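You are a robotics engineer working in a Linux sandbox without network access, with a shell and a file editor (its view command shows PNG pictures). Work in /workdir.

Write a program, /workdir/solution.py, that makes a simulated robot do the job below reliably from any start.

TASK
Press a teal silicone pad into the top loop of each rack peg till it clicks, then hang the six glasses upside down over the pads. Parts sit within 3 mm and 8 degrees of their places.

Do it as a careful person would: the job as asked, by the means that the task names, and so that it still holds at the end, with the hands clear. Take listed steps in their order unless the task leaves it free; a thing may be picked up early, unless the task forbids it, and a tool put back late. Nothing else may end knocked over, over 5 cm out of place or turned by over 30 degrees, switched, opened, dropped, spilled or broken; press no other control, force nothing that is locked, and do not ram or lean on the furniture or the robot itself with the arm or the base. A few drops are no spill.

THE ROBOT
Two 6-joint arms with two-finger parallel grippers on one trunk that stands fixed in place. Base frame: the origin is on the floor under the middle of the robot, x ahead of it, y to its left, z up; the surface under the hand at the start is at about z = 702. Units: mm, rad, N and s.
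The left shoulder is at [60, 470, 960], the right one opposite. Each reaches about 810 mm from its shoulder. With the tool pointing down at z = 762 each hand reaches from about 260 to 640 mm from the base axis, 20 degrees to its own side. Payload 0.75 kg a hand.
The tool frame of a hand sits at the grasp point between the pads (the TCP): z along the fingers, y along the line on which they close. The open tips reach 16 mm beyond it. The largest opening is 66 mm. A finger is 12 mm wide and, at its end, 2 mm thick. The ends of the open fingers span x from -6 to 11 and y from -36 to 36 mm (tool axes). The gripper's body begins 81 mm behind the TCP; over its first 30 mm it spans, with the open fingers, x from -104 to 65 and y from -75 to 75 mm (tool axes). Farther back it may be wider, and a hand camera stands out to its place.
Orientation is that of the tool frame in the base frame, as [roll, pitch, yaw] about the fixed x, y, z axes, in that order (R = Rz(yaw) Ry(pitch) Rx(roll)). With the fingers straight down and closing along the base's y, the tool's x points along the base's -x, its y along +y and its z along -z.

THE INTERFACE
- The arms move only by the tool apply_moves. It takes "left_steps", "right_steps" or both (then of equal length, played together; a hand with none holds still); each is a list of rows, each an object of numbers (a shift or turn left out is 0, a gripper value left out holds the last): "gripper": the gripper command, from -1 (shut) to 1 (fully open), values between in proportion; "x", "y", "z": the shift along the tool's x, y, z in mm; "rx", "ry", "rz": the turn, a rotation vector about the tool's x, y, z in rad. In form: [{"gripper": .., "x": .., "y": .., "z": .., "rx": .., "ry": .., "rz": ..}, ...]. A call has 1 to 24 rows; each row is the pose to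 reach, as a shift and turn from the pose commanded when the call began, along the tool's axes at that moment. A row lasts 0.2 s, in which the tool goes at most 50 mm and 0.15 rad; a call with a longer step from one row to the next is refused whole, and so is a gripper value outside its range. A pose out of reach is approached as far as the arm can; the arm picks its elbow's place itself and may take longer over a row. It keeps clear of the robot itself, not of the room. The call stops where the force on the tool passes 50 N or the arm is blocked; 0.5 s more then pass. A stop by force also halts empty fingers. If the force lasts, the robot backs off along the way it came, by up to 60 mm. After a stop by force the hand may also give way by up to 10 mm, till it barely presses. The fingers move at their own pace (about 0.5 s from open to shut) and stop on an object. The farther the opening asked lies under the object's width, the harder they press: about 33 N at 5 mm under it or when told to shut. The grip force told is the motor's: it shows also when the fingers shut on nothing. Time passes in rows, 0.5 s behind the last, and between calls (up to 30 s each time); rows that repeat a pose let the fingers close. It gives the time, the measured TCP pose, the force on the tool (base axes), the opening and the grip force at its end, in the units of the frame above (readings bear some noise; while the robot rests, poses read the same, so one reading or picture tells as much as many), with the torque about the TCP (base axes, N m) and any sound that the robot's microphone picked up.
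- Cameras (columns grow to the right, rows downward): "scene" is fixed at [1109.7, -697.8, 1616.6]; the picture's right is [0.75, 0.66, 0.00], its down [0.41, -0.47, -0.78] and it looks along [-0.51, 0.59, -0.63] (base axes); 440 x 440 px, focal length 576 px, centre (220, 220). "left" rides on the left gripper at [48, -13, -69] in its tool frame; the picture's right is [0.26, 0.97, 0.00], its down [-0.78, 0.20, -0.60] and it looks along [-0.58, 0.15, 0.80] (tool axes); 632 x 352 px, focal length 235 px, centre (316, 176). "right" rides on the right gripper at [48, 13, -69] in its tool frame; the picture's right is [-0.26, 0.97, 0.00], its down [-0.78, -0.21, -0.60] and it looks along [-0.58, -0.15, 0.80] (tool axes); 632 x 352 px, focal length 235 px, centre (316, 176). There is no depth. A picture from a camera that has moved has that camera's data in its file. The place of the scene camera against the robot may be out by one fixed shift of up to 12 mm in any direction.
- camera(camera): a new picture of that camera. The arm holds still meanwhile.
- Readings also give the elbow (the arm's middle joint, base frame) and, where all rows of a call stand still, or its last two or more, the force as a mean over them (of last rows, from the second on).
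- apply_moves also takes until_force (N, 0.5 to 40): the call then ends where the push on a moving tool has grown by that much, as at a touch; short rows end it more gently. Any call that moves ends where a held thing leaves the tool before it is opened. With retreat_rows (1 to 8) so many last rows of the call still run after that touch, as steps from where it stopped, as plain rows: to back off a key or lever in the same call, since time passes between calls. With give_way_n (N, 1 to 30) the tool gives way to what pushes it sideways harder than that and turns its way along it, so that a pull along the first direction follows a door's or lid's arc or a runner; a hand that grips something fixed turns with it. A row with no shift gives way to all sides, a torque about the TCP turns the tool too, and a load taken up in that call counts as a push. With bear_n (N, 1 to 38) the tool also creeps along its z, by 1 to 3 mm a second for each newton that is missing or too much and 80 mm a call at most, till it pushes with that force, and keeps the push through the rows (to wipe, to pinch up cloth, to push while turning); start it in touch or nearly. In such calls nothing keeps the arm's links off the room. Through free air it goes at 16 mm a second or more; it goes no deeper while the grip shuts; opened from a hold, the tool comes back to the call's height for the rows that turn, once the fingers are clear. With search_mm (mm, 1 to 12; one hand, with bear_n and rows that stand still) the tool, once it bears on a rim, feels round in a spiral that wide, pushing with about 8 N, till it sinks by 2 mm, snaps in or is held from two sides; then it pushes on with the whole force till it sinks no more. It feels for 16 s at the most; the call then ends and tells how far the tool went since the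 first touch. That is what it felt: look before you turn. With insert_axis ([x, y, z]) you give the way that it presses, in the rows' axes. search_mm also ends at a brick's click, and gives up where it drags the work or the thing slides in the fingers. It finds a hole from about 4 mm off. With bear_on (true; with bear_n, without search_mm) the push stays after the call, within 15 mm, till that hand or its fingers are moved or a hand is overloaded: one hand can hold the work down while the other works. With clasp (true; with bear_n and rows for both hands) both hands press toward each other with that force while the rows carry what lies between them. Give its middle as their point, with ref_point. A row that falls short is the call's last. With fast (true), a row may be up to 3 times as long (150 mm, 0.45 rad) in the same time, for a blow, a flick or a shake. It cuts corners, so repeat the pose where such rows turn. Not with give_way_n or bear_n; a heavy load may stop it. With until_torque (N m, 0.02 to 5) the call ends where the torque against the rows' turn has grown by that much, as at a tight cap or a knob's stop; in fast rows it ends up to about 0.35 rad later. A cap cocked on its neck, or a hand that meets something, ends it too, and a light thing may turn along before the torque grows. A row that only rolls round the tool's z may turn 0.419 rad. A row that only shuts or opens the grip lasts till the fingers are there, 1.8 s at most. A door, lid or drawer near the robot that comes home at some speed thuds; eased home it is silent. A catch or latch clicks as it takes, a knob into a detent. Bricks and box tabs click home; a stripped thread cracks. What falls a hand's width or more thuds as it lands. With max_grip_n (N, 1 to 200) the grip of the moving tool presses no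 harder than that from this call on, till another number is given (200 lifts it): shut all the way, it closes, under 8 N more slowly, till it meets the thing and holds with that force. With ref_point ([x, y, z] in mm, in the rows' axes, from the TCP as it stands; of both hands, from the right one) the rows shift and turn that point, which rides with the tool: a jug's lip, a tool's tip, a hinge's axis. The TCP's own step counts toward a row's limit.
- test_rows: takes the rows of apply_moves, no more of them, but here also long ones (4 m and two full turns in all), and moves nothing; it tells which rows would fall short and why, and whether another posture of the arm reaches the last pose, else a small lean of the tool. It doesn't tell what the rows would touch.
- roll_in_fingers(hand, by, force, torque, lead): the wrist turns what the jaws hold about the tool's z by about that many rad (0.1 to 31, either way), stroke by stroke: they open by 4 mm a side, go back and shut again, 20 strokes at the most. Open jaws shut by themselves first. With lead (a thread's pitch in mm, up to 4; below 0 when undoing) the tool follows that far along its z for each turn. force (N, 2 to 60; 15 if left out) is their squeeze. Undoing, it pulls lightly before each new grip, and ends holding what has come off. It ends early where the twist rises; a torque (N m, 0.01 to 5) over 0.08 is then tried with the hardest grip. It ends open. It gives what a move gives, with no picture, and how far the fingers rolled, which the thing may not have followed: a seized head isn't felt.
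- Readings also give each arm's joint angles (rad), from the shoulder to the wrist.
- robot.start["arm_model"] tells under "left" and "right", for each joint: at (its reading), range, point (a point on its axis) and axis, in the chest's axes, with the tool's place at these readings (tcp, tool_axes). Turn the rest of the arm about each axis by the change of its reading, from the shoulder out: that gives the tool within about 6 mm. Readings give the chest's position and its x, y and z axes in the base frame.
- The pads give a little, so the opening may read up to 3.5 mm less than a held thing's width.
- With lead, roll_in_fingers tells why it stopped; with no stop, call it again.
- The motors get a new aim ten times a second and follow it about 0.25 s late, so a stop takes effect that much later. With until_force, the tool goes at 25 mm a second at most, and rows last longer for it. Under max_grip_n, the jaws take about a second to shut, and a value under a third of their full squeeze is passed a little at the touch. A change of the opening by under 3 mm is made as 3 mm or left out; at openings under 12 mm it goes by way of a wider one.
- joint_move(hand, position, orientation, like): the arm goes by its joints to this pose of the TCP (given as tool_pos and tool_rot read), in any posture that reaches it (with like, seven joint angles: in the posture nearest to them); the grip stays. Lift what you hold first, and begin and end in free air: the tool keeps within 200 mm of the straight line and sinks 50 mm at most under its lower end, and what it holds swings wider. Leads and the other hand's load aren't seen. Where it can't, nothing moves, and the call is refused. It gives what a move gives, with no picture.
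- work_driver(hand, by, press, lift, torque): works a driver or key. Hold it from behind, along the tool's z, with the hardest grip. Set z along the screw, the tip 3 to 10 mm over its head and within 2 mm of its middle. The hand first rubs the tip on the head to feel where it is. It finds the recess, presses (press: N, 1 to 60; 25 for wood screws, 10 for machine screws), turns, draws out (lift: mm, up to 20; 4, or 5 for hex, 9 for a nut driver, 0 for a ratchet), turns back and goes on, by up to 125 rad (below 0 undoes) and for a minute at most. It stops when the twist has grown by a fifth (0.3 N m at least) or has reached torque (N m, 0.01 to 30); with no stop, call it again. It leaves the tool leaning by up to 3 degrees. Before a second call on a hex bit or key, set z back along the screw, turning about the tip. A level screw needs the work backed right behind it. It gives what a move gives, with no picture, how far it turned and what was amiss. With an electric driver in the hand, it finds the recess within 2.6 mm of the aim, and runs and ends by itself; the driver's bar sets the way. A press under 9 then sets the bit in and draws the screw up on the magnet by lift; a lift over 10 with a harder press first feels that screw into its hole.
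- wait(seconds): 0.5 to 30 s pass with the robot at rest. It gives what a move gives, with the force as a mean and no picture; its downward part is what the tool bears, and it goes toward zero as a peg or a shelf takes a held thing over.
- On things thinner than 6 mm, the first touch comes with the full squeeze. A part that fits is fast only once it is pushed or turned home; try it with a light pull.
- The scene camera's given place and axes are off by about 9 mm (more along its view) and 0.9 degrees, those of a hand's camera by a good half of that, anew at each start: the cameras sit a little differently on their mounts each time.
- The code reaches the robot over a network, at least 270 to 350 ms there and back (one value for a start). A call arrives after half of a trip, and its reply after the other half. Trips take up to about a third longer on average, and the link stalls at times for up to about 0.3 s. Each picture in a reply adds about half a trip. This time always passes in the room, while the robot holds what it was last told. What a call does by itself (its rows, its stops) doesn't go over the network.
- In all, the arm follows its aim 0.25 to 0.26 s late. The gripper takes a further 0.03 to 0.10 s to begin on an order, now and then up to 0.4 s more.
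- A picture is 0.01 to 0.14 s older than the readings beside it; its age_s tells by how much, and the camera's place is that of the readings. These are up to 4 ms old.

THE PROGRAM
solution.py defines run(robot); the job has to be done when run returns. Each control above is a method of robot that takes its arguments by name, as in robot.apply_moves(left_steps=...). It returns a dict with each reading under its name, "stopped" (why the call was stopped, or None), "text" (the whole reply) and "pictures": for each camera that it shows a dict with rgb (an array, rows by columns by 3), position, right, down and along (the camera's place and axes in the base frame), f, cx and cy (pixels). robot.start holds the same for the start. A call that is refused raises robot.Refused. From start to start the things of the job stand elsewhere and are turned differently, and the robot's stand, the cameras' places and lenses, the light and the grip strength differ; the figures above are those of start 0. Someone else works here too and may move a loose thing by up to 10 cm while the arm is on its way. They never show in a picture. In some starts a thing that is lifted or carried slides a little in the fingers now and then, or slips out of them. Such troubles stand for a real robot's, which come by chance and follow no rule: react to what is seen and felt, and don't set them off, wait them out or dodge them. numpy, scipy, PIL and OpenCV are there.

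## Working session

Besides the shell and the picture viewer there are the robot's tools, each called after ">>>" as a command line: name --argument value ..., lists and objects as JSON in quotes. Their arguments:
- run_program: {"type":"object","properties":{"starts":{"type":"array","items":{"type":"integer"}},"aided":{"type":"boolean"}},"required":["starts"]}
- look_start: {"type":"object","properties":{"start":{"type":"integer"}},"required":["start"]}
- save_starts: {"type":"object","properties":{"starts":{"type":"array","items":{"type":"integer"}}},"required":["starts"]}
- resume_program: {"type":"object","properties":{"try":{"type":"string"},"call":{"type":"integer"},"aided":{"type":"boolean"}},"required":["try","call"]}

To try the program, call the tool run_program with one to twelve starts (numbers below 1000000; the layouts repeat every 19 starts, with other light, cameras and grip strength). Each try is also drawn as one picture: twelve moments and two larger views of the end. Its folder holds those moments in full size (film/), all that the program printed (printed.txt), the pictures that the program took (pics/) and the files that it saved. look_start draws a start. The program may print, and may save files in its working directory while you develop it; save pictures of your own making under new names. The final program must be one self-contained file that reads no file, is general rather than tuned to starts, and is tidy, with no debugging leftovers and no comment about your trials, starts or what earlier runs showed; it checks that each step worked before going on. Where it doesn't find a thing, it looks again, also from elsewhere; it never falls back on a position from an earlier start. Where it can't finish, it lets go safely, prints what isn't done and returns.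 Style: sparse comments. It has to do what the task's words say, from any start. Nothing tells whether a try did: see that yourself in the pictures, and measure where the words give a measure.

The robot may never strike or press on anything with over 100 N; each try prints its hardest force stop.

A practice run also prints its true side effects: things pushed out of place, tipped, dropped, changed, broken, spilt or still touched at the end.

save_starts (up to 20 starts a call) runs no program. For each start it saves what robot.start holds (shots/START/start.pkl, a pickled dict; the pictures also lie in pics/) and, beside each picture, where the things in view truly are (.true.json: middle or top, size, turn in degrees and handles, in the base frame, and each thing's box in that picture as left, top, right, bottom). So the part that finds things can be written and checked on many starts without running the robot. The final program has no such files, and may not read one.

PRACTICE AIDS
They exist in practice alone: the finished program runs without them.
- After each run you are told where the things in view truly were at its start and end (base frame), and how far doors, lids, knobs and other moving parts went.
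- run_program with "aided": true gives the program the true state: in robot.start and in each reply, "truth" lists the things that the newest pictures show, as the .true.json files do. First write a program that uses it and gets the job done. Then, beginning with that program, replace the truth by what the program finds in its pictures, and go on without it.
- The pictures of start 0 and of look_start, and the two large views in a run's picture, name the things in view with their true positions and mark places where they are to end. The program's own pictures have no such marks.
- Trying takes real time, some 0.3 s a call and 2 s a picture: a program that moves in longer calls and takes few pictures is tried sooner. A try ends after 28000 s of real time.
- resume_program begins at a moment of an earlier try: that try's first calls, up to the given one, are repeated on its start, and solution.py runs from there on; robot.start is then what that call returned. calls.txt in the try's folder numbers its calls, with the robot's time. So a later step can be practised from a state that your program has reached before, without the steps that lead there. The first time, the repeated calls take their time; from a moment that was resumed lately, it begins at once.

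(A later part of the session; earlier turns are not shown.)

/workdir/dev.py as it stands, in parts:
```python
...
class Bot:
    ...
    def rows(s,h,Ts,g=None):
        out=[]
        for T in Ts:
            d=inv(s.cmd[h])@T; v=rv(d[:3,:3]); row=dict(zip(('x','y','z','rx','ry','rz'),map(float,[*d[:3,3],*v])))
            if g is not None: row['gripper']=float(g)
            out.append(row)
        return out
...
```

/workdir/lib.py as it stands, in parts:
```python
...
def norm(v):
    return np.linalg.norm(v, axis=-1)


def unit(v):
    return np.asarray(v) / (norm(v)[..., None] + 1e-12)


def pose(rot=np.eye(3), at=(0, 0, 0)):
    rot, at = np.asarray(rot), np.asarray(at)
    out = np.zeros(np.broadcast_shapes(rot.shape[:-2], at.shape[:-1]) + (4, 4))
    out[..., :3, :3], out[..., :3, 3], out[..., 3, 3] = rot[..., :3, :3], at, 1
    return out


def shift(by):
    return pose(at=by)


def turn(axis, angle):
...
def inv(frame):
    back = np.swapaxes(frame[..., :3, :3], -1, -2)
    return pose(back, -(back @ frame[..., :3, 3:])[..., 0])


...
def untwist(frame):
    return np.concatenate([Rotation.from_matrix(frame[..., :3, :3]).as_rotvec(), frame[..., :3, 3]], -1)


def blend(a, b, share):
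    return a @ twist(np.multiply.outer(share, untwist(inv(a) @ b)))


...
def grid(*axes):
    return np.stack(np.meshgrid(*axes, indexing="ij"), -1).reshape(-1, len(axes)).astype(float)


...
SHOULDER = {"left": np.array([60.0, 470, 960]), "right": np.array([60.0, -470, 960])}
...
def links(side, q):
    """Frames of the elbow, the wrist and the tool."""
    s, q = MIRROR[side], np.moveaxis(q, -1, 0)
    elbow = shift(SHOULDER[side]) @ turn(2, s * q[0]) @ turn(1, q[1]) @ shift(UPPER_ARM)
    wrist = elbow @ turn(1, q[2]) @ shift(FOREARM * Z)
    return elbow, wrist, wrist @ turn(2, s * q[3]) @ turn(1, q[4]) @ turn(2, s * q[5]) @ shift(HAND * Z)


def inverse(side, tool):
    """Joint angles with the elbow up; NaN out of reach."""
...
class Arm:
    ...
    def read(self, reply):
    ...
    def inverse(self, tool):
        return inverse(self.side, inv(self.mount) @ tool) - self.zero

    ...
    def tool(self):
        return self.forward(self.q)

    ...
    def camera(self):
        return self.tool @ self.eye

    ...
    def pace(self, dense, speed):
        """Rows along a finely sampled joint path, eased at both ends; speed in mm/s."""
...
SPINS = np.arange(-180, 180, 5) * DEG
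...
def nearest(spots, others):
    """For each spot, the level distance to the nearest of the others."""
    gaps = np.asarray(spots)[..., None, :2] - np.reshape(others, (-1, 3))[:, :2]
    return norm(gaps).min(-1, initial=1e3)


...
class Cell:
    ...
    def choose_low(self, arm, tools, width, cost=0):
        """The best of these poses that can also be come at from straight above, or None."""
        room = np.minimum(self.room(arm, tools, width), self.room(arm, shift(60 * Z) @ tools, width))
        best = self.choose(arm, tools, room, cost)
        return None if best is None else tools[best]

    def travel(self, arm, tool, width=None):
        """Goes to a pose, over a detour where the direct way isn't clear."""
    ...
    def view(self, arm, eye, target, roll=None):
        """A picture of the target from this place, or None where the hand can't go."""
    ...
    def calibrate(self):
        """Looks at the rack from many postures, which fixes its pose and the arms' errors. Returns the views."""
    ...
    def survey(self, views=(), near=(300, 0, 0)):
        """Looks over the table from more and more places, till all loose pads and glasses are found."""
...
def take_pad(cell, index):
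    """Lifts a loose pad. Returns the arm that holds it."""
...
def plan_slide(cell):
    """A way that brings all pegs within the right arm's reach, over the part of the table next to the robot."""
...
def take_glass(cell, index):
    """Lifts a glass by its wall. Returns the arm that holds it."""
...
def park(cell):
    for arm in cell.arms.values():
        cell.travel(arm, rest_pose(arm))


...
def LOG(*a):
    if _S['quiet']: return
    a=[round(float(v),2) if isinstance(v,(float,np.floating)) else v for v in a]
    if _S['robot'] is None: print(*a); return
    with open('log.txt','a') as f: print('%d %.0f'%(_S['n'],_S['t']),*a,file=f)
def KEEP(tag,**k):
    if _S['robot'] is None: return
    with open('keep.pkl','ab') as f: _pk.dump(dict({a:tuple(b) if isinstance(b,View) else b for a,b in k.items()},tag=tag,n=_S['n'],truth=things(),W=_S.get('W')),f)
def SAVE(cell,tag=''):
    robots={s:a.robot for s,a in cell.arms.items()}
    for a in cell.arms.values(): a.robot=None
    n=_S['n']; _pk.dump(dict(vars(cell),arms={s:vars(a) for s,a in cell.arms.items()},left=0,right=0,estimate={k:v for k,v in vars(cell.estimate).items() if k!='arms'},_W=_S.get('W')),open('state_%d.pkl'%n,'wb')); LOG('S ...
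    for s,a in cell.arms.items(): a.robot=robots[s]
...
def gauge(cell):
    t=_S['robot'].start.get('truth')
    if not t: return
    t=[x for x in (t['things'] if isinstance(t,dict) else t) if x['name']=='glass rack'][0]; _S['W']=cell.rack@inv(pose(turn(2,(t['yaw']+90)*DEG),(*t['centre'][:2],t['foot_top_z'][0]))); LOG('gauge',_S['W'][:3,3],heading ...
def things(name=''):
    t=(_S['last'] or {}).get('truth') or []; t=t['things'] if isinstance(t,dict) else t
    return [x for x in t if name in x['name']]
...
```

```bash
cd /workdir && cat > t/e23.py <<'E'
def _run(robot):
    cell=Cell(robot); views=cell.calibrate(); gauge(cell); cell.survey(views); cell.way=plan_slide(cell); SAVE(cell)
    L,R=cell.left,cell.right; rnd=np.random.default_rng(int(cell.table*100))
    def fling(arm,to,width,speed):
        tools=shift(to)@turn(2,SPINS)@pose(arm.tool); t=cell.choose_low(arm,tools,width)
        cell.travel(arm,t); d=unit(SHOULDER[arm.side]-to)[[1,0,2]]*[1,-1,0]*rnd.choice([-1,1])
        path=arm.pace(arm.inverse(blend(arm.tool,shift(d*speed*.6)@arm.tool,np.linspace(0,1,9))),speed)
        o=inv(links(arm.side,arm.q)[2]); rows=[dict(zip(("rx","ry","rz","x","y","z"),untwist(o@links(arm.side,q)[2]).tolist())) for q in path]
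        rows[2]['gripper']=2*width/66-1; arm.read(robot.apply_moves(**{arm.side+'_steps':rows})); arm.pad=arm.glass=None
        robot.wait(seconds=4); robot.camera(camera='scene')
    for k in range(6):
        try:
            arm=take_pad(cell,int(np.argmin(nearest(cell.pads,SHOULDER['right'])))); to=np.array([330+30*(k%2),-420+60*k,cell.table+(140,240)[k%2]])
            fling(arm,to,50,(200,200,100,100,20,20)[k]); LOG('DROP pad',to,[(t['centre'],t.get('tilt')) for t in things('silicone')])
        except Exception as e: LOG('x',e)
    for k in range(3):
        try:
            arm=take_glass(cell,int(np.argmin(nearest(cell.glasses,(350,150,0))))); to=arm.tool[:3,3]+100*Z
            fling(arm,to,30,100); LOG('DROP glass',to,[(t['centre'],t.get('tilt')) for t in things('embossed')])
        except Exception as e: LOG('x',e)
    SAVE(cell)
    for target in grid([270, 450, 650], [-430, -230, -30, 130, 320, 510], [cell.table + 50])[np.argsort(np.tile(np.arange(6),3),kind='stable')]:
        arm = L if target[1] > 0 else R; out = (target - SHOULDER[arm.side]) * [1, 1, 0]
        v=cell.view(arm, target - unit(out) * max(norm(out) - 470, 0) + 340 * Z, target)
        if v: KEEP('survey',view=v,size=cell.size,table=cell.table,rack=cell.rack)
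    park(cell)
E
python build.py t/e23.py
```

```text
(no output)
```

>>> run_program --starts '[5,7,10]' --aided true

```text
start 5: the program ran to its end; ended at 456 s after 222 calls; force stops 0; side effects: glass was dropped, not set down; glass was dropped, not set down; glass was dropped, not set down; picture: runs/058_start5/film.png
truly, at the start (base frame, mm): embossed glass middle [338.0, 382.0, 760.0], turned -51.0 degrees; embossed glass middle [445.0, 406.0, 760.0], turned -40.0 degrees; embossed glass middle [374.0, 209.0, 760.0], turned -25.0 degrees; embossed glass middle [564.0, 245.0, 760.0], turned 26.0 degrees; embossed glass middle [613.0, 392.0, 760.0], turned 177.0 degrees; embossed glass middle [683.0, 274.0, 760.0], turned -176.0 degrees; silicone pad middle [438.0, -33.0, 716.0], turned 43.0 degrees; silicone pad middle [620.0, -156.0, 716.0], turned 8.0 degrees; silicone pad middle [318.0, -181.0, 716.0], turned -61.0 degrees; silicone pad middle [529.0, -166.0, 716.0], turned 99.0 degrees; silicone pad middle [589.0, -231.0, 716.0], turned 113.0 degrees; silicone pad middle [531.0, -259.0, 716.0], turned 123.0 degrees; glass rack middle [573.0, 38.0, 823.0], turned -74.0 degrees; drip tray middle [573.0, 38.0, 716.0], turned -74.0 degrees
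truly, at the end (base frame, mm): embossed glass middle [335.0, 401.0, 760.0], turned -52.0 degrees; embossed glass middle [445.0, 406.0, 760.0], turned -40.0 degrees; embossed glass middle [234.0, 267.0, 746.0], turned -103.0 degrees; embossed glass middle [415.0, 289.0, 747.0], turned 76.0 degrees; embossed glass middle [613.0, 392.0, 760.0], turned 177.0 degrees; embossed glass middle [683.0, 274.0, 760.0], turned -176.0 degrees; silicone pad middle [353.0, -221.0, 716.0], turned 28.0 degrees; silicone pad middle [390.0, -143.0, 716.0], turned 67.0 degrees; silicone pad middle [395.0, -535.0, 716.0], turned -35.0 degrees; silicone pad middle [386.0, -240.0, 725.0], turned 147.0 degrees; silicone pad middle [363.0, -170.0, 716.0], turned 96.0 degrees; silicone pad middle [346.0, -326.0, 716.0], turned 135.0 degrees
truly, parts that move: bottle flip cap turns from 0 (shut) to 150 (open) degrees: 133.4 at the start, 133.4 to 133.4 on the way, 133.4 at the end; tea box flap turns from 0 (shut) to 160 (open) degrees: 110.3 at the start, 110.3 to 110.3 on the way, 110.3 at the end

start 7: the program ran to its end; ended at 473 s after 234 calls; force stops 0; side effects: glass is still touched; picture: runs/058_start7/film.png
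truly, at the start (base frame, mm): embossed glass middle [473.0, 445.0, 747.0], turned 47.0 degrees; embossed glass middle [676.0, 390.0, 747.0], turned -178.0 degrees; embossed glass middle [382.0, 210.0, 747.0], turned 95.0 degrees; embossed glass middle [612.0, 133.0, 747.0], turned 13.0 degrees; embossed glass middle [651.0, 253.0, 747.0], turned 76.0 degrees; embossed glass middle [533.0, 236.0, 747.0], turned 7.0 degrees; silicone pad middle [541.0, -317.0, 703.0], turned 0.0 degrees; silicone pad middle [436.0, -158.0, 703.0], turned 127.0 degrees; silicone pad middle [285.0, -168.0, 703.0], turned -75.0 degrees; silicone pad middle [459.0, -297.0, 703.0], turned -115.0 degrees; silicone pad middle [443.0, -237.0, 703.0], turned -88.0 degrees; silicone pad middle [550.0, -384.0, 703.0], turned -99.0 degrees; glass rack middle [578.0, -60.0, 810.0], turned -83.0 degrees; drip tray middle [578.0, -60.0, 703.0], turned -83.0 degrees; folded paper middle [591.0, -360.0, 701.0], its own corners [[587.0, -297.0, 708.0], [589.0, -423.0, 695.0], [596.0, -423.0, 695.0], [592.0, -297.0, 708.0]], 100% lying open
truly, at the end (base frame, mm): embossed glass middle [473.0, 445.0, 747.0], turned 47.0 degrees; embossed glass middle [676.0, 390.0, 747.0], turned -178.0 degrees; embossed glass middle [234.0, 291.0, 734.0], turned 52.0 degrees; embossed glass middle [319.0, 344.0, 1034.0], turned -58.0 degrees; embossed glass middle [651.0, 253.0, 747.0], turned 76.0 degrees; embossed glass middle [398.0, 189.0, 734.0], turned -57.0 degrees; silicone pad middle [348.0, -111.0, 703.0], turned 30.0 degrees; silicone pad middle [297.0, -262.0, 703.0], turned 127.0 degrees; silicone pad middle [322.0, -391.0, 703.0], turned -121.0 degrees; silicone pad middle [342.0, -317.0, 703.0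], turned -121.0 degrees; silicone pad middle [324.0, -285.0, 703.0], turned -85.0 degrees; silicone pad middle [487.0, -144.0, 712.0], turned -107.0 degrees
truly, parts that move: tea box flap turns from 0 (shut) to 160 (open) degrees: 119.5 at the start, 119.5 to 119.5 on the way, 119.5 at the end; left table drawer slides from 0 (shut) to 440 (open) mm: 76.9 at the start, 76.9 to 76.9 on the way, 76.9 at the end

start 10: the program ran to its end; ended at 437 s after 216 calls; force stops 0; side effects: glass was dropped, not set down; glass was dropped, not set down; glass was dropped, not set down; picture: runs/058_start10/film.png
truly, at the start (base frame, mm): embossed glass middle [374.0, 408.0, 751.0], turned -100.0 degrees; embossed glass middle [483.0, 389.0, 751.0], turned -54.0 degrees; embossed glass middle [373.0, 155.0, 751.0], turned -68.0 degrees; embossed glass middle [503.0, 240.0, 751.0], turned 36.0 degrees; embossed glass middle [645.0, 448.0, 751.0], turned 47.0 degrees; embossed glass middle [652.0, 302.0, 751.0], turned 125.0 degrees; silicone pad middle [395.0, -20.0, 707.0], turned 86.0 degrees; silicone pad middle [444.0, -307.0, 707.0], turned -135.0 degrees; silicone pad middle [348.0, -147.0, 707.0], turned 157.0 degrees; silicone pad middle [510.0, -147.0, 707.0], turned 121.0 degrees; silicone pad middle [443.0, -72.0, 707.0], turned 106.0 degrees; silicone pad middle [472.0, -220.0, 707.0], turned 3.0 degrees; glass rack middle [561.0, 56.0, 813.0], turned -80.0 degrees
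truly, at the end (base frame, mm): embossed glass middle [229.0, 477.0, 738.0], turned 97.0 degrees; embossed glass middle [483.0, 389.0, 751.0], turned -54.0 degrees; embossed glass middle [237.0, 217.0, 738.0], turned -158.0 degrees; embossed glass middle [579.0, 278.0, 737.0], turned 100.0 degrees; embossed glass middle [645.0, 448.0, 751.0], turned 47.0 degrees; embossed glass middle [664.0, 307.0, 751.0], turned 130.0 degrees; silicone pad middle [355.0, -121.0, 707.0], turned 81.0 degrees; silicone pad middle [318.0, -389.0, 707.0], turned -146.0 degrees; silicone pad middle [369.0, -397.0, 707.0], turned 127.0 degrees; silicone pad middle [328.0, -173.0, 707.0], turned 132.0 degrees; silicone pad middle [344.0, -218.0, 707.0], turned 95.0 degrees; silicone pad middle [316.0, -284.0, 707.0], turned 3.0 degrees; crisp box middle [549.0, -493.0, 722.0], turned -101.0 degrees
truly, parts that move: tea box flap turns from 0 (shut) to 160 (open) degrees: 155.1 at the start, 155.1 to 155.1 on the way, 155.1 at the end; left table drawer slides from 0 (shut) to 440 (open) mm: 64.4 at the start, 64.4 to 64.4 on the way, 64.4 at the end; bottle flip cap turns from 0 (shut) to 150 (open) degrees: 128 at the start, 128 to 128 on the way, 128 at the end
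```

```bash
cd /workdir; for d in runs/058*; do echo $d; grep 'DROP\| ! \| x \|SAVED' $d/log.txt | sed 's/\.0//g; s/, /,/g' | cut -c1-230; done
```

```text
runs/058_start10
57 121 SAVED 57 
70 150   ! None thud
72 155 DROP pad [ 330.   -420.    839.95] [([395,-20,707],0),([318,-389,707],0),([348,-147,707],0),([510,-147,707],0),([443,-72,707],0),([472,-220,707],0)]
85 178   ! None thud,thud
87 183 DROP pad [ 360.   -360.    939.95] [([395,-20,707],0),([318,-389,707],0),([369,-397,707],0),([510,-147,707],0),([443,-72,707],0),([472,-220,707],0)]
98 203   ! None thud
100 208 DROP pad [ 330.   -300.    839.95] [([395,-20,707],0),([318,-389,707],0),([369,-397,707],0),([510,-147,707],0),([443,-72,707],0),([316,-284,707],0)]
111 229   ! None thud,thud
113 233 DROP pad [ 360.   -240.    939.95] [([395,-20,707],0),([318,-389,707],0),([369,-397,707],0),([510,-147,707],0),([344,-218,707],0),([316,-284,707],0)]
124 255   ! None thud
126 260 DROP pad [ 330.   -180.    839.95] [([395,-20,707],0),([318,-389,707],0),([369,-397,707],0),([328,-173,707],0),([344,-218,707],0),([316,-284,707],0)]
136 278   ! None thud,thud
138 283 DROP pad [ 360.   -120.    939.95] [([355,-121,707],0),([318,-389,707],0),([369,-397,707],0),([328,-173,707],0),([344,-218,707],0),([316,-284,707],0)]
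149 306   ! None thud
151 311 DROP glass [338.8  138.35 946.97] [([374,408,751],0),([483,389,751],0),([333,264,738],87),([503,240,751],0),([645,448,751],0),([652,302,751],0)]
161 331   ! None thud
163 336 DROP glass [517.73 275.4  9441] [([374,408,751],0),([483,389,751],0),([333,264,738],87),([579,278,737],87),([645,448,751],0),([664,307,751],0)]
173 355   ! None thud
175 360 DROP glass [367.53 446.39 950.95] [([229,477,738],87),([483,389,751],0),([237,217,738],87),([579,278,737],87),([645,448,751],0),([664,307,751],0)]
175 360 SAVED 175 
runs/058_start5
57 120 SAVED 57 
70 150   ! None thud
72 155 DROP pad [ 330.   -420.    850.24] [([438,-33,716],0),([620,-156,716],0),([395,-535,716],180),([529,-166,716],0),([589,-231,716],0),([531,-259,716],0)]
84 177   ! None thud
86 182 DROP pad [ 360.   -360.    950.24] [([438,-33,716],0),([620,-156,716],0),([529,-166,716],0),([589,-231,716],0),([346,-326,716],0)]
95 199   ! None thud
97 204 DROP pad [ 330.   -300.    850.24] [([438,-33,716],0),([620,-156,716],0),([386,-240,725],90),([589,-231,716],0),([346,-326,716],0)]
108 228   ! None thud,thud
110 233 DROP pad [ 360.   -240.    950.24] [([353,-221,716],0),([620,-156,716],0),([386,-240,725],90),([589,-231,716],0),([346,-326,716],0)]
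129 267   ! None thud
131 272 DROP pad [ 330.   -180.    850.24] [([353,-221,716],0),([620,-156,716],0),([386,-240,725],90),([363,-170,716],180),([346,-326,716],0)]
143 300   ! None thud
145 305 DROP pad [ 360.   -120.    950.24] [([353,-221,716],0),([390,-143,716],180),([386,-240,725],90),([363,-170,716],180),([346,-326,716],0)]
156 327   ! None thud
158 332 DROP glass [392.46 241.7  9609] [([338,382,760],0),([445,406,760],0),([234,269,747],87),([564,245,760],0),([613,392,760],0),([683,274,760],0)]
167 350   ! None thud
169 354 DROP glass [331.33 419.61 964.47] [([335,401,760],0),([445,406,760],0),([234,269,747],87),([564,245,760],0),([613,392,760],0),([683,274,760],0)]
179 374   ! None thud
181 378 DROP glass [569.85 281.72 950.24] [([335,401,760],0),([445,406,760],0),([234,269,747],87),([415,289,747],87),([613,392,760],0),([683,274,760],0)]
181 378 SAVED 181 
runs/058_start7
84 184 SAVED 84 
95 207   ! None thud
97 212 DROP pad [ 330.  -420.   836.1] [([541,-317,703],0),([436,-158,703],0),([322,-391,703],0),([459,-297,703],0),([443,-237,703],0),([550,-384,703],0)]
107 230   ! None thud
109 235 DROP pad [ 360.  -360.   936.1] [([541,-317,703],0),([436,-158,703],0),([322,-391,703],0),([342,-317,703],0),([443,-237,703],0),([550,-384,703],0)]
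119 252   ! None thud
121 257 DROP pad [ 330.  -300.   836.1] [([541,-317,703],0),([436,-158,703],0),([322,-391,703],0),([342,-317,703],0),([323,-283,703],0),([550,-384,703],0)]
137 283   ! None thud,thud
139 288 DROP pad [ 360.  -240.   936.1] [([541,-317,703],0),([297,-262,703],0),([322,-391,703],0),([342,-317,703],0),([324,-285,703],0),([550,-384,703],0)]
149 306   ! None thud
151 311 DROP pad [ 330.  -180.   836.1] [([541,-317,703],0),([297,-262,703],0),([322,-391,703],0),([342,-317,703],0),([324,-285,703],0),([487,-144,712],136)]
161 330   ! None thud
163 335 DROP pad [ 360.  -120.   936.1] [([348,-111,703],0),([297,-262,703],0),([322,-391,703],0),([342,-317,703],0),([324,-285,703],0),([487,-144,712],136)]
173 356   ! None thud
175 361 DROP glass [402.47 245.57 944.82] [([473,445,747],0),([676,390,747],0),([234,291,734],87),([612,133,747],0),([651,253,747],0),([533,236,747],0)]
184 378   ! None thud
186 382 DROP glass [541.36 277.54 943.42] [([473,445,747],0),([676,390,747],0),([234,291,734],87),([612,133,747],0),([651,253,747],0),([398,189,734],87)]
193 396 x setting an array element with a sequence. The requested array has an inhomogeneous shape after 1 dimensions. The detected shape was (2,) + inhomogeneous part.
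193 396 SAVED 193 
```

```bash
cd /workdir && ls && wc -l src/*.py debug.py build.py && cat build.py && cat src/a_geometry.py src/b_arm.py
```

```text
F
L
__pycache__
ba0.py
ba1.py
ba2.py
ba3.py
build.py
debug.py
dev.py
ed.py
fing.py
kin.py
lib.py
mont.py
pics
plot.py
rack.py
runs
shots
solution.py
src
src_050
star.py
start0
t
t1.py
t2.py
t3.py
tab.py
tmp
tru.py
zoom.py
  127 src/a_geometry.py
  175 src/b_arm.py
  129 src/c_image.py
  188 src/d_rack.py
   58 src/e_pad.py
  103 src/f_glass.py
   47 src/g_room.py
  227 src/h_cell.py
  146 src/i_pads.py
  106 src/j_slide.py
  220 src/k_glasses.py
   66 src/z_run.py
   70 debug.py
   27 build.py
 1689 total
"""build.py [test.py]: joins src/*.py (and a test) into solution.py; 'final' strips the LOG lines"""
import glob,sys,re
final='final' in sys.argv
parts=[open(f).read().rstrip('\n') for f in sorted(glob.glob('/workdir/src/*.py'))]
txt='\n\n\n'.join(parts)+'\n'
if final:
    txt=''.join(l for l in txt.splitlines(True) if not re.match(r'\s*(LOG|KEEP|TRUE|SAVE|CHECK|FINAL)\(',l))
else:
    txt+='\n\n'+open('/workdir/debug.py').read()
    open('/workdir/lib.py','w').write(txt)
    for a in sys.argv[1:]: txt+='\n\n'+open(a).read()
open('/workdir/solution.py','w').write(txt)
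compile(txt,'solution.py','exec')
import ast,builtins,dis,types
code=compile(txt,'s','exec'); G={}; exec(code,G)
def walk(c):
    for i in dis.get_instructions(c):
        if i.opname=='LOAD_GLOBAL' and i.argval not in G and not hasattr(builtins,i.argval): print('UNDEFINED',i.argval,'in',c.co_name)
    for k in c.co_consts:
        if isinstance(k,types.CodeType): walk(k)
walk(code)
src=''.join(l for l in '\n'.join(parts).splitlines(True) if not re.match(r'\s*(LOG|KEEP|TRUE|SAVE|CHECK|FINAL)\(',l))
for n in set(re.findall(r'def (\w+)',src))|set(re.findall(r'\b[A-Z][A-Z_]+\b',src)):
    if len(re.findall(r'\b%s\b'%n,src))<2 and n!='run' and 'cv2.'+n not in src: print('UNUSED',n)
attrs=set(re.findall(r'\b(?:cell|arm|self|left|right|estimate)\.(\w+)',src))
for a in attrs:
    if not re.search(r'def %s\b|self\.%s\b[^\n(]*=|    %s = '%(a,a,a),src): print('ATTR?',a)
import itertools
from collections import namedtuple
from contextlib import contextmanager, suppress

import cv2
import numpy as np
from scipy import ndimage
from scipy.optimize import least_squares
from scipy.spatial import cKDTree
from scipy.spatial.transform import Rotation

DEG = np.pi / 180
X, Y, Z = np.eye(3)
SIDES = ("left", "right")


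class Failed(Exception):
    pass


# ---- Geometry

def norm(v):
    return np.linalg.norm(v, axis=-1)


def unit(v):
    return np.asarray(v) / (norm(v)[..., None] + 1e-12)


def pose(rot=np.eye(3), at=(0, 0, 0)):
    rot, at = np.asarray(rot), np.asarray(at)
    out = np.zeros(np.broadcast_shapes(rot.shape[:-2], at.shape[:-1]) + (4, 4))
    out[..., :3, :3], out[..., :3, 3], out[..., 3, 3] = rot[..., :3, :3], at, 1
    return out


def shift(by):
    return pose(at=by)


def turn(axis, angle):
    out = np.zeros(np.shape(angle) + (4, 4))
    i, j = (axis + 1) % 3, (axis + 2) % 3
    out[..., axis, axis] = out[..., 3, 3] = 1
    out[..., i, i] = out[..., j, j] = np.cos(angle)
    out[..., j, i], out[..., i, j] = np.sin(angle), -np.sin(angle)
    return out


def inv(frame):
    back = np.swapaxes(frame[..., :3, :3], -1, -2)
    return pose(back, -(back @ frame[..., :3, 3:])[..., 0])


def place(frame, points):
    points = np.asarray(points, float)
    moved = points @ np.swapaxes(frame[..., :3, :3], -1, -2)
    return moved + (frame[..., :3, 3] if points.ndim == 1 else frame[..., None, :3, 3])


def twist(step):
    return pose(Rotation.from_rotvec(step[..., :3]).as_matrix(), step[..., 3:6])


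def untwist(frame):
    return np.concatenate([Rotation.from_matrix(frame[..., :3, :3]).as_rotvec(), frame[..., :3, 3]], -1)


def blend(a, b, share):
    return a @ twist(np.multiply.outer(share, untwist(inv(a) @ b)))


def aim(heading, dip, roll=0.0):
    """The tool points along heading, dip below the level; at roll 0 its camera is underneath."""
    return turn(2, heading) @ turn(1, np.pi / 2 + dip) @ turn(2, roll)


def frame_along(axis, at):
    side = unit(np.cross(Y if abs(axis[1]) < 0.9 else X, axis))
    return pose(np.c_[side, np.cross(axis, side), axis], at)


def heading_of(v):
    return np.arctan2(v[..., 1], v[..., 0])


def angle_between(a, b):
    return np.arccos(np.clip((unit(a) * unit(b)).sum(-1), -1, 1))


def ring(radius, height, count):
    t = np.arange(count) * 2 * np.pi / count
    return np.c_[radius * np.cos(t), radius * np.sin(t), np.full(count, height)]


def grid(*axes):
    return np.stack(np.meshgrid(*axes, indexing="ij"), -1).reshape(-1, len(axes)).astype(float)


# ---- Kinematics

SHOULDER = {"left": np.array([60.0, 470, 960]), "right": np.array([60.0, -470, 960])}
MIRROR = {"left": -1, "right": 1}
UPPER_ARM, FOREARM, HAND = np.array([59.55, 0, 300]), 300.0, 199.7
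LOWEST = np.array([-3.05, -1.815, 0.3, -3.05, 0.2, -3.05])
HIGHEST = np.array([3.05, 1.22, 3.1, 3.05, 2.199, 3.05])


def links(side, q):
    """Frames of the elbow, the wrist and the tool."""
    s, q = MIRROR[side], np.moveaxis(q, -1, 0)
    elbow = shift(SHOULDER[side]) @ turn(2, s * q[0]) @ turn(1, q[1]) @ shift(UPPER_ARM)
    wrist = elbow @ turn(1, q[2]) @ shift(FOREARM * Z)
    return elbow, wrist, wrist @ turn(2, s * q[3]) @ turn(1, q[4]) @ turn(2, s * q[5]) @ shift(HAND * Z)


def inverse(side, tool):
    """Joint angles with the elbow up; NaN out of reach."""
    s, upper, crook = MIRROR[side], norm(UPPER_ARM), np.arctan2(UPPER_ARM[0], UPPER_ARM[2])
    w = tool[..., :3, 3] - HAND * tool[..., :3, 2] - SHOULDER[side]
    cos = (norm(w) ** 2 - upper ** 2 - FOREARM ** 2) / (2 * upper * FOREARM)
    bend = np.arccos(np.where(np.abs(cos) <= 1, cos, np.nan))
    lift = np.arctan2(norm(w[..., :2]), w[..., 2]) - np.arctan2(FOREARM * np.sin(bend), upper + FOREARM * cos)
    m = inv(turn(2, heading_of(w)) @ turn(1, lift + bend)) @ tool
    return np.stack([s * heading_of(w), lift - crook, bend + crook, s * np.arctan2(m[..., 1, 2], m[..., 0, 2]),
                     np.arccos(np.clip(m[..., 2, 2], -1, 1)), s * np.arctan2(m[..., 2, 1], -m[..., 2, 0])], -1)
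# ---- Arms

OPEN = 66.0
TIP = np.array([2.8, 0, 16])
STIFFNESS = np.array([43, 265, 227, 78, 37, 10.4]) * 1e3


def nominal_eye(side):
    s = -MIRROR[side]
    u, _, v = np.linalg.svd([[0.256 * s, -0.7757, -0.5768], [0.967, 0.2054 * s, 0.1528 * s], [0, -0.5968, 0.8025]])
    return pose(u @ v, [48, -13.1 * s, -69.6 - 0.8 * s])


class Arm:
    """Moves in true coordinates: it allows for its mount, its joints' zero errors, their sag and their sticking."""

    def __init__(self, robot, side):
        self.robot, self.side = robot, side
        self.zero, self.mount, self.eye = np.zeros(6), np.eye(4), nominal_eye(side)
        self.lean, self.heard = np.zeros(6), ""
        self.pad = self.glass = None  # the pose of what it holds, in the tool's frame
        self.read(robot.start)
        self.goal = self.q

    def read(self, reply):
        told = np.delete(reply[self.side + "_joint angles"], 2)
        tool = pose(Rotation.from_euler("xyz", reply[self.side + "_tool_rot"]).as_matrix(),
                    reply[self.side + "_tool_pos"])
        fine = inverse(self.side, pose(blend(tool, links(self.side, told)[2], 0.5), tool[:3, 3]))
        self.q = fine if np.abs(fine - told).max() < 0.02 else told
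        self.width = reply[self.side + "_width"]
        self.force = np.array(reply[self.side + "_force"])
        self.stopped = reply.get("stopped")
        self.heard += str(reply.get("heard", ""))

    def forward(self, q):
        return self.mount @ links(self.side, q + self.zero)[2]

    def inverse(self, tool):
        return inverse(self.side, inv(self.mount) @ tool) - self.zero

    @property
    def tool(self):
        return self.forward(self.q)

    @property
    def camera(self):
        return self.tool @ self.eye

    def leeway(self, tools):
        """How far the joints stay from their limits at these poses; negative out of reach."""
        q = self.inverse(tools)
        return np.nan_to_num(np.minimum(q - LOWEST, HIGHEST - q).min(-1), nan=-1.0)

    def rates(self, q, point):
        """How a point of the tool moves with each joint."""
        return (place(self.forward(q + 1e-4 * np.eye(6)), point) - place(self.forward(q), point)) / 1e-4

    def friction(self, q):
        """By how much each joint sticks, and by how much it sags."""
        reach = norm((links(self.side, q)[1][:3, 3] - SHOULDER[self.side])[:2])
        play = np.array([5.5, max(0.027 * reach - 2, 3), 6.5, 1, 1, 4.5])
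        return play * 0.8e-3, np.array([0, 0.027 * reach + 2, 13, 0, 0, 0]) * 1e-3

    def follow(self, path, loaded=False, rest=2, width=None):
        """Plays joint angles as rows, counted from where the arm is or, if it is loaded, from its last goal."""
        path = list(path) + [path[-1]] * rest
        if not loaded:
            self.goal = self.q
        while path:
            origin = inv(links(self.side, self.goal + self.lean - self.friction(self.goal)[1])[2])
            rows, step = [], np.zeros(6)
            while path and len(rows) < 24 and norm(step[:3]) < 1.8:
                q = path.pop(0)
                play, sag = self.friction(q)
                self.lean, self.goal = np.clip(self.lean + play * (q - self.goal) / 0.002, -play, play), q
                step = untwist(origin @ links(self.side, q + self.lean - sag)[2])
                rows.append(dict(zip(("rx", "ry", "rz", "x", "y", "z"), step.tolist())))
            if width is not None:
                rows[0]["gripper"] = float(2 * width / OPEN - 1)
            try:
                self.read(self.robot.apply_moves(**{self.side + "_steps": rows}))
            except self.robot.Refused as reason:
                self.stopped = f"refused: {reason}"
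            if self.stopped:
                self.goal = self.q
                raise Failed(f"the {self.side} arm was {self.stopped}")

    def pace(self, dense, speed):
        """Rows along a finely sampled joint path, eased at both ends; speed in mm/s."""
        if not np.abs(np.diff(dense, axis=0)).max() < 0.6:
            raise Failed(f"the {self.side} arm can't reach")
        tools = self.forward(dense)
        steps = untwist(inv(tools[:-1]) @ tools[1:])
        along = np.r_[0, np.cumsum(np.maximum(norm(steps[:, 3:]), 340 * norm(steps[:, :3])) + 1e-6)]
        for count in itertools.count(1):
            rate = np.minimum(np.minimum(np.arange(1, count + 1), np.arange(count, 0, -1)) / 3, 1)
            if rate.sum() * speed * 0.2 >= along[-1]:
                at = np.cumsum(rate) / rate.sum() * along[-1]
                return np.stack([np.interp(at, along, joint) for joint in dense.T], -1)

    def line(self, *tools, speed=120, loaded=False, width=None):
        stops = (self.forward(self.goal if loaded else self.q),) + tools
        dense = np.vstack([self.inverse(blend(a, b, np.linspace(0, 1, 16))) for a, b in zip(stops, tools)])
        self.follow(self.pace(dense, speed), loaded, width=width)

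    def swing(self, tool):
        self.follow(self.pace(np.linspace(self.q, self.inverse(tool), 24), 200))

    def rise(self, by, speed=70):
        self.line(shift(by * Z) @ self.tool, speed=speed)

    @contextmanager
    def dip(self, way_out=Z):
        """Whatever happens meanwhile, the hand afterwards comes straight out again as far as it went in."""
        entry = self.tool
        try:
            yield
        finally:
            self.line(shift(max((entry - self.tool)[:3, 3] @ way_out, 0) * way_out) @ self.tool, speed=70)

    def settle(self, tool, within, part=shift(TIP)):
        """Brings a part of the tool to its place, within so much along its axes. The wrist, which sticks least,
        does the last bit."""
        target, ease = (tool @ part)[:3, 3], 1e-3 * np.array([0.25, 0.12, 0.2, 1, 1, 0.1])
        for slack in np.linspace(1, 2.2, 13):
            now = self.tool @ part
            miss = target - now[:3, 3]
            if norm(miss @ now[:3, :3] / within) < slack:
                break
            if norm(miss) > 4 or norm(untwist(inv(self.tool) @ tool)[:3]) > 1.5 * DEG:
                self.line(tool, speed=40)
            else:
                rates = self.rates(self.q, part[:3, 3]) * ease[:, None]
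                self.follow([self.q + ease * (rates @ np.linalg.solve(rates.T @ rates + 2e-4 * np.eye(3), miss))])
        LOG('    settle', round((slack - 1) * 10), miss @ now[:3, :3]) if slack > 1.65 else 0

    def lower(self, tool, beyond=16):
        """Goes down to a pose, and on till the load rests on something."""
        for depth in range(1, beyond, 2):
            self.line(shift(-depth * Z) @ tool, speed=15, loaded=True)
            if self.tool[2, 3] > tool[2, 3] - depth + 4:
                break

    def push(self, tool, force):
        """Winds up the soft joints so that the fingertips, held at this pose, press with this force."""
        q = self.inverse(tool)
        self.follow(self.pace(np.linspace(self.goal, q + self.rates(q, TIP) @ force / STIFFNESS, 8), 20), True)

    def drag(self, tools):
        """Leads a load along these poses, keeping ahead of it by as much as the soft joints give."""
        lead = 0
        for part in np.array_split(self.inverse(tools), -(-len(tools) // 3)):
            self.follow(self.pace(np.vstack([self.goal, np.clip(part + lead, LOWEST, HIGHEST)]), 45), True)
            lead = np.clip(self.goal - self.q, -0.08, 0.08)
            LOG('  lag', (self.tool - self.forward(part[-1]))[:3, 3], 'lead', lead / DEG, self.width, self.force)

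    def relax(self):
        with suppress(Failed):
            self.follow(self.pace(np.array([self.goal, self.q]), 100), True)

    def grip(self, width):
        self.follow([self.goal], True, 3, width)
        return self.width

    def release(self, width):
        self.pad = self.glass = None
        for _ in range(3):
            with suppress(Failed):
                if self.grip(width) > width - 0.7:
                    break

    def look(self):
        rgb = np.asarray(self.robot.camera(camera=self.side)["pictures"][self.side]["rgb"], np.uint8)
        return View(rgb, self.camera, finger_mask(self.eye, self.width))
```

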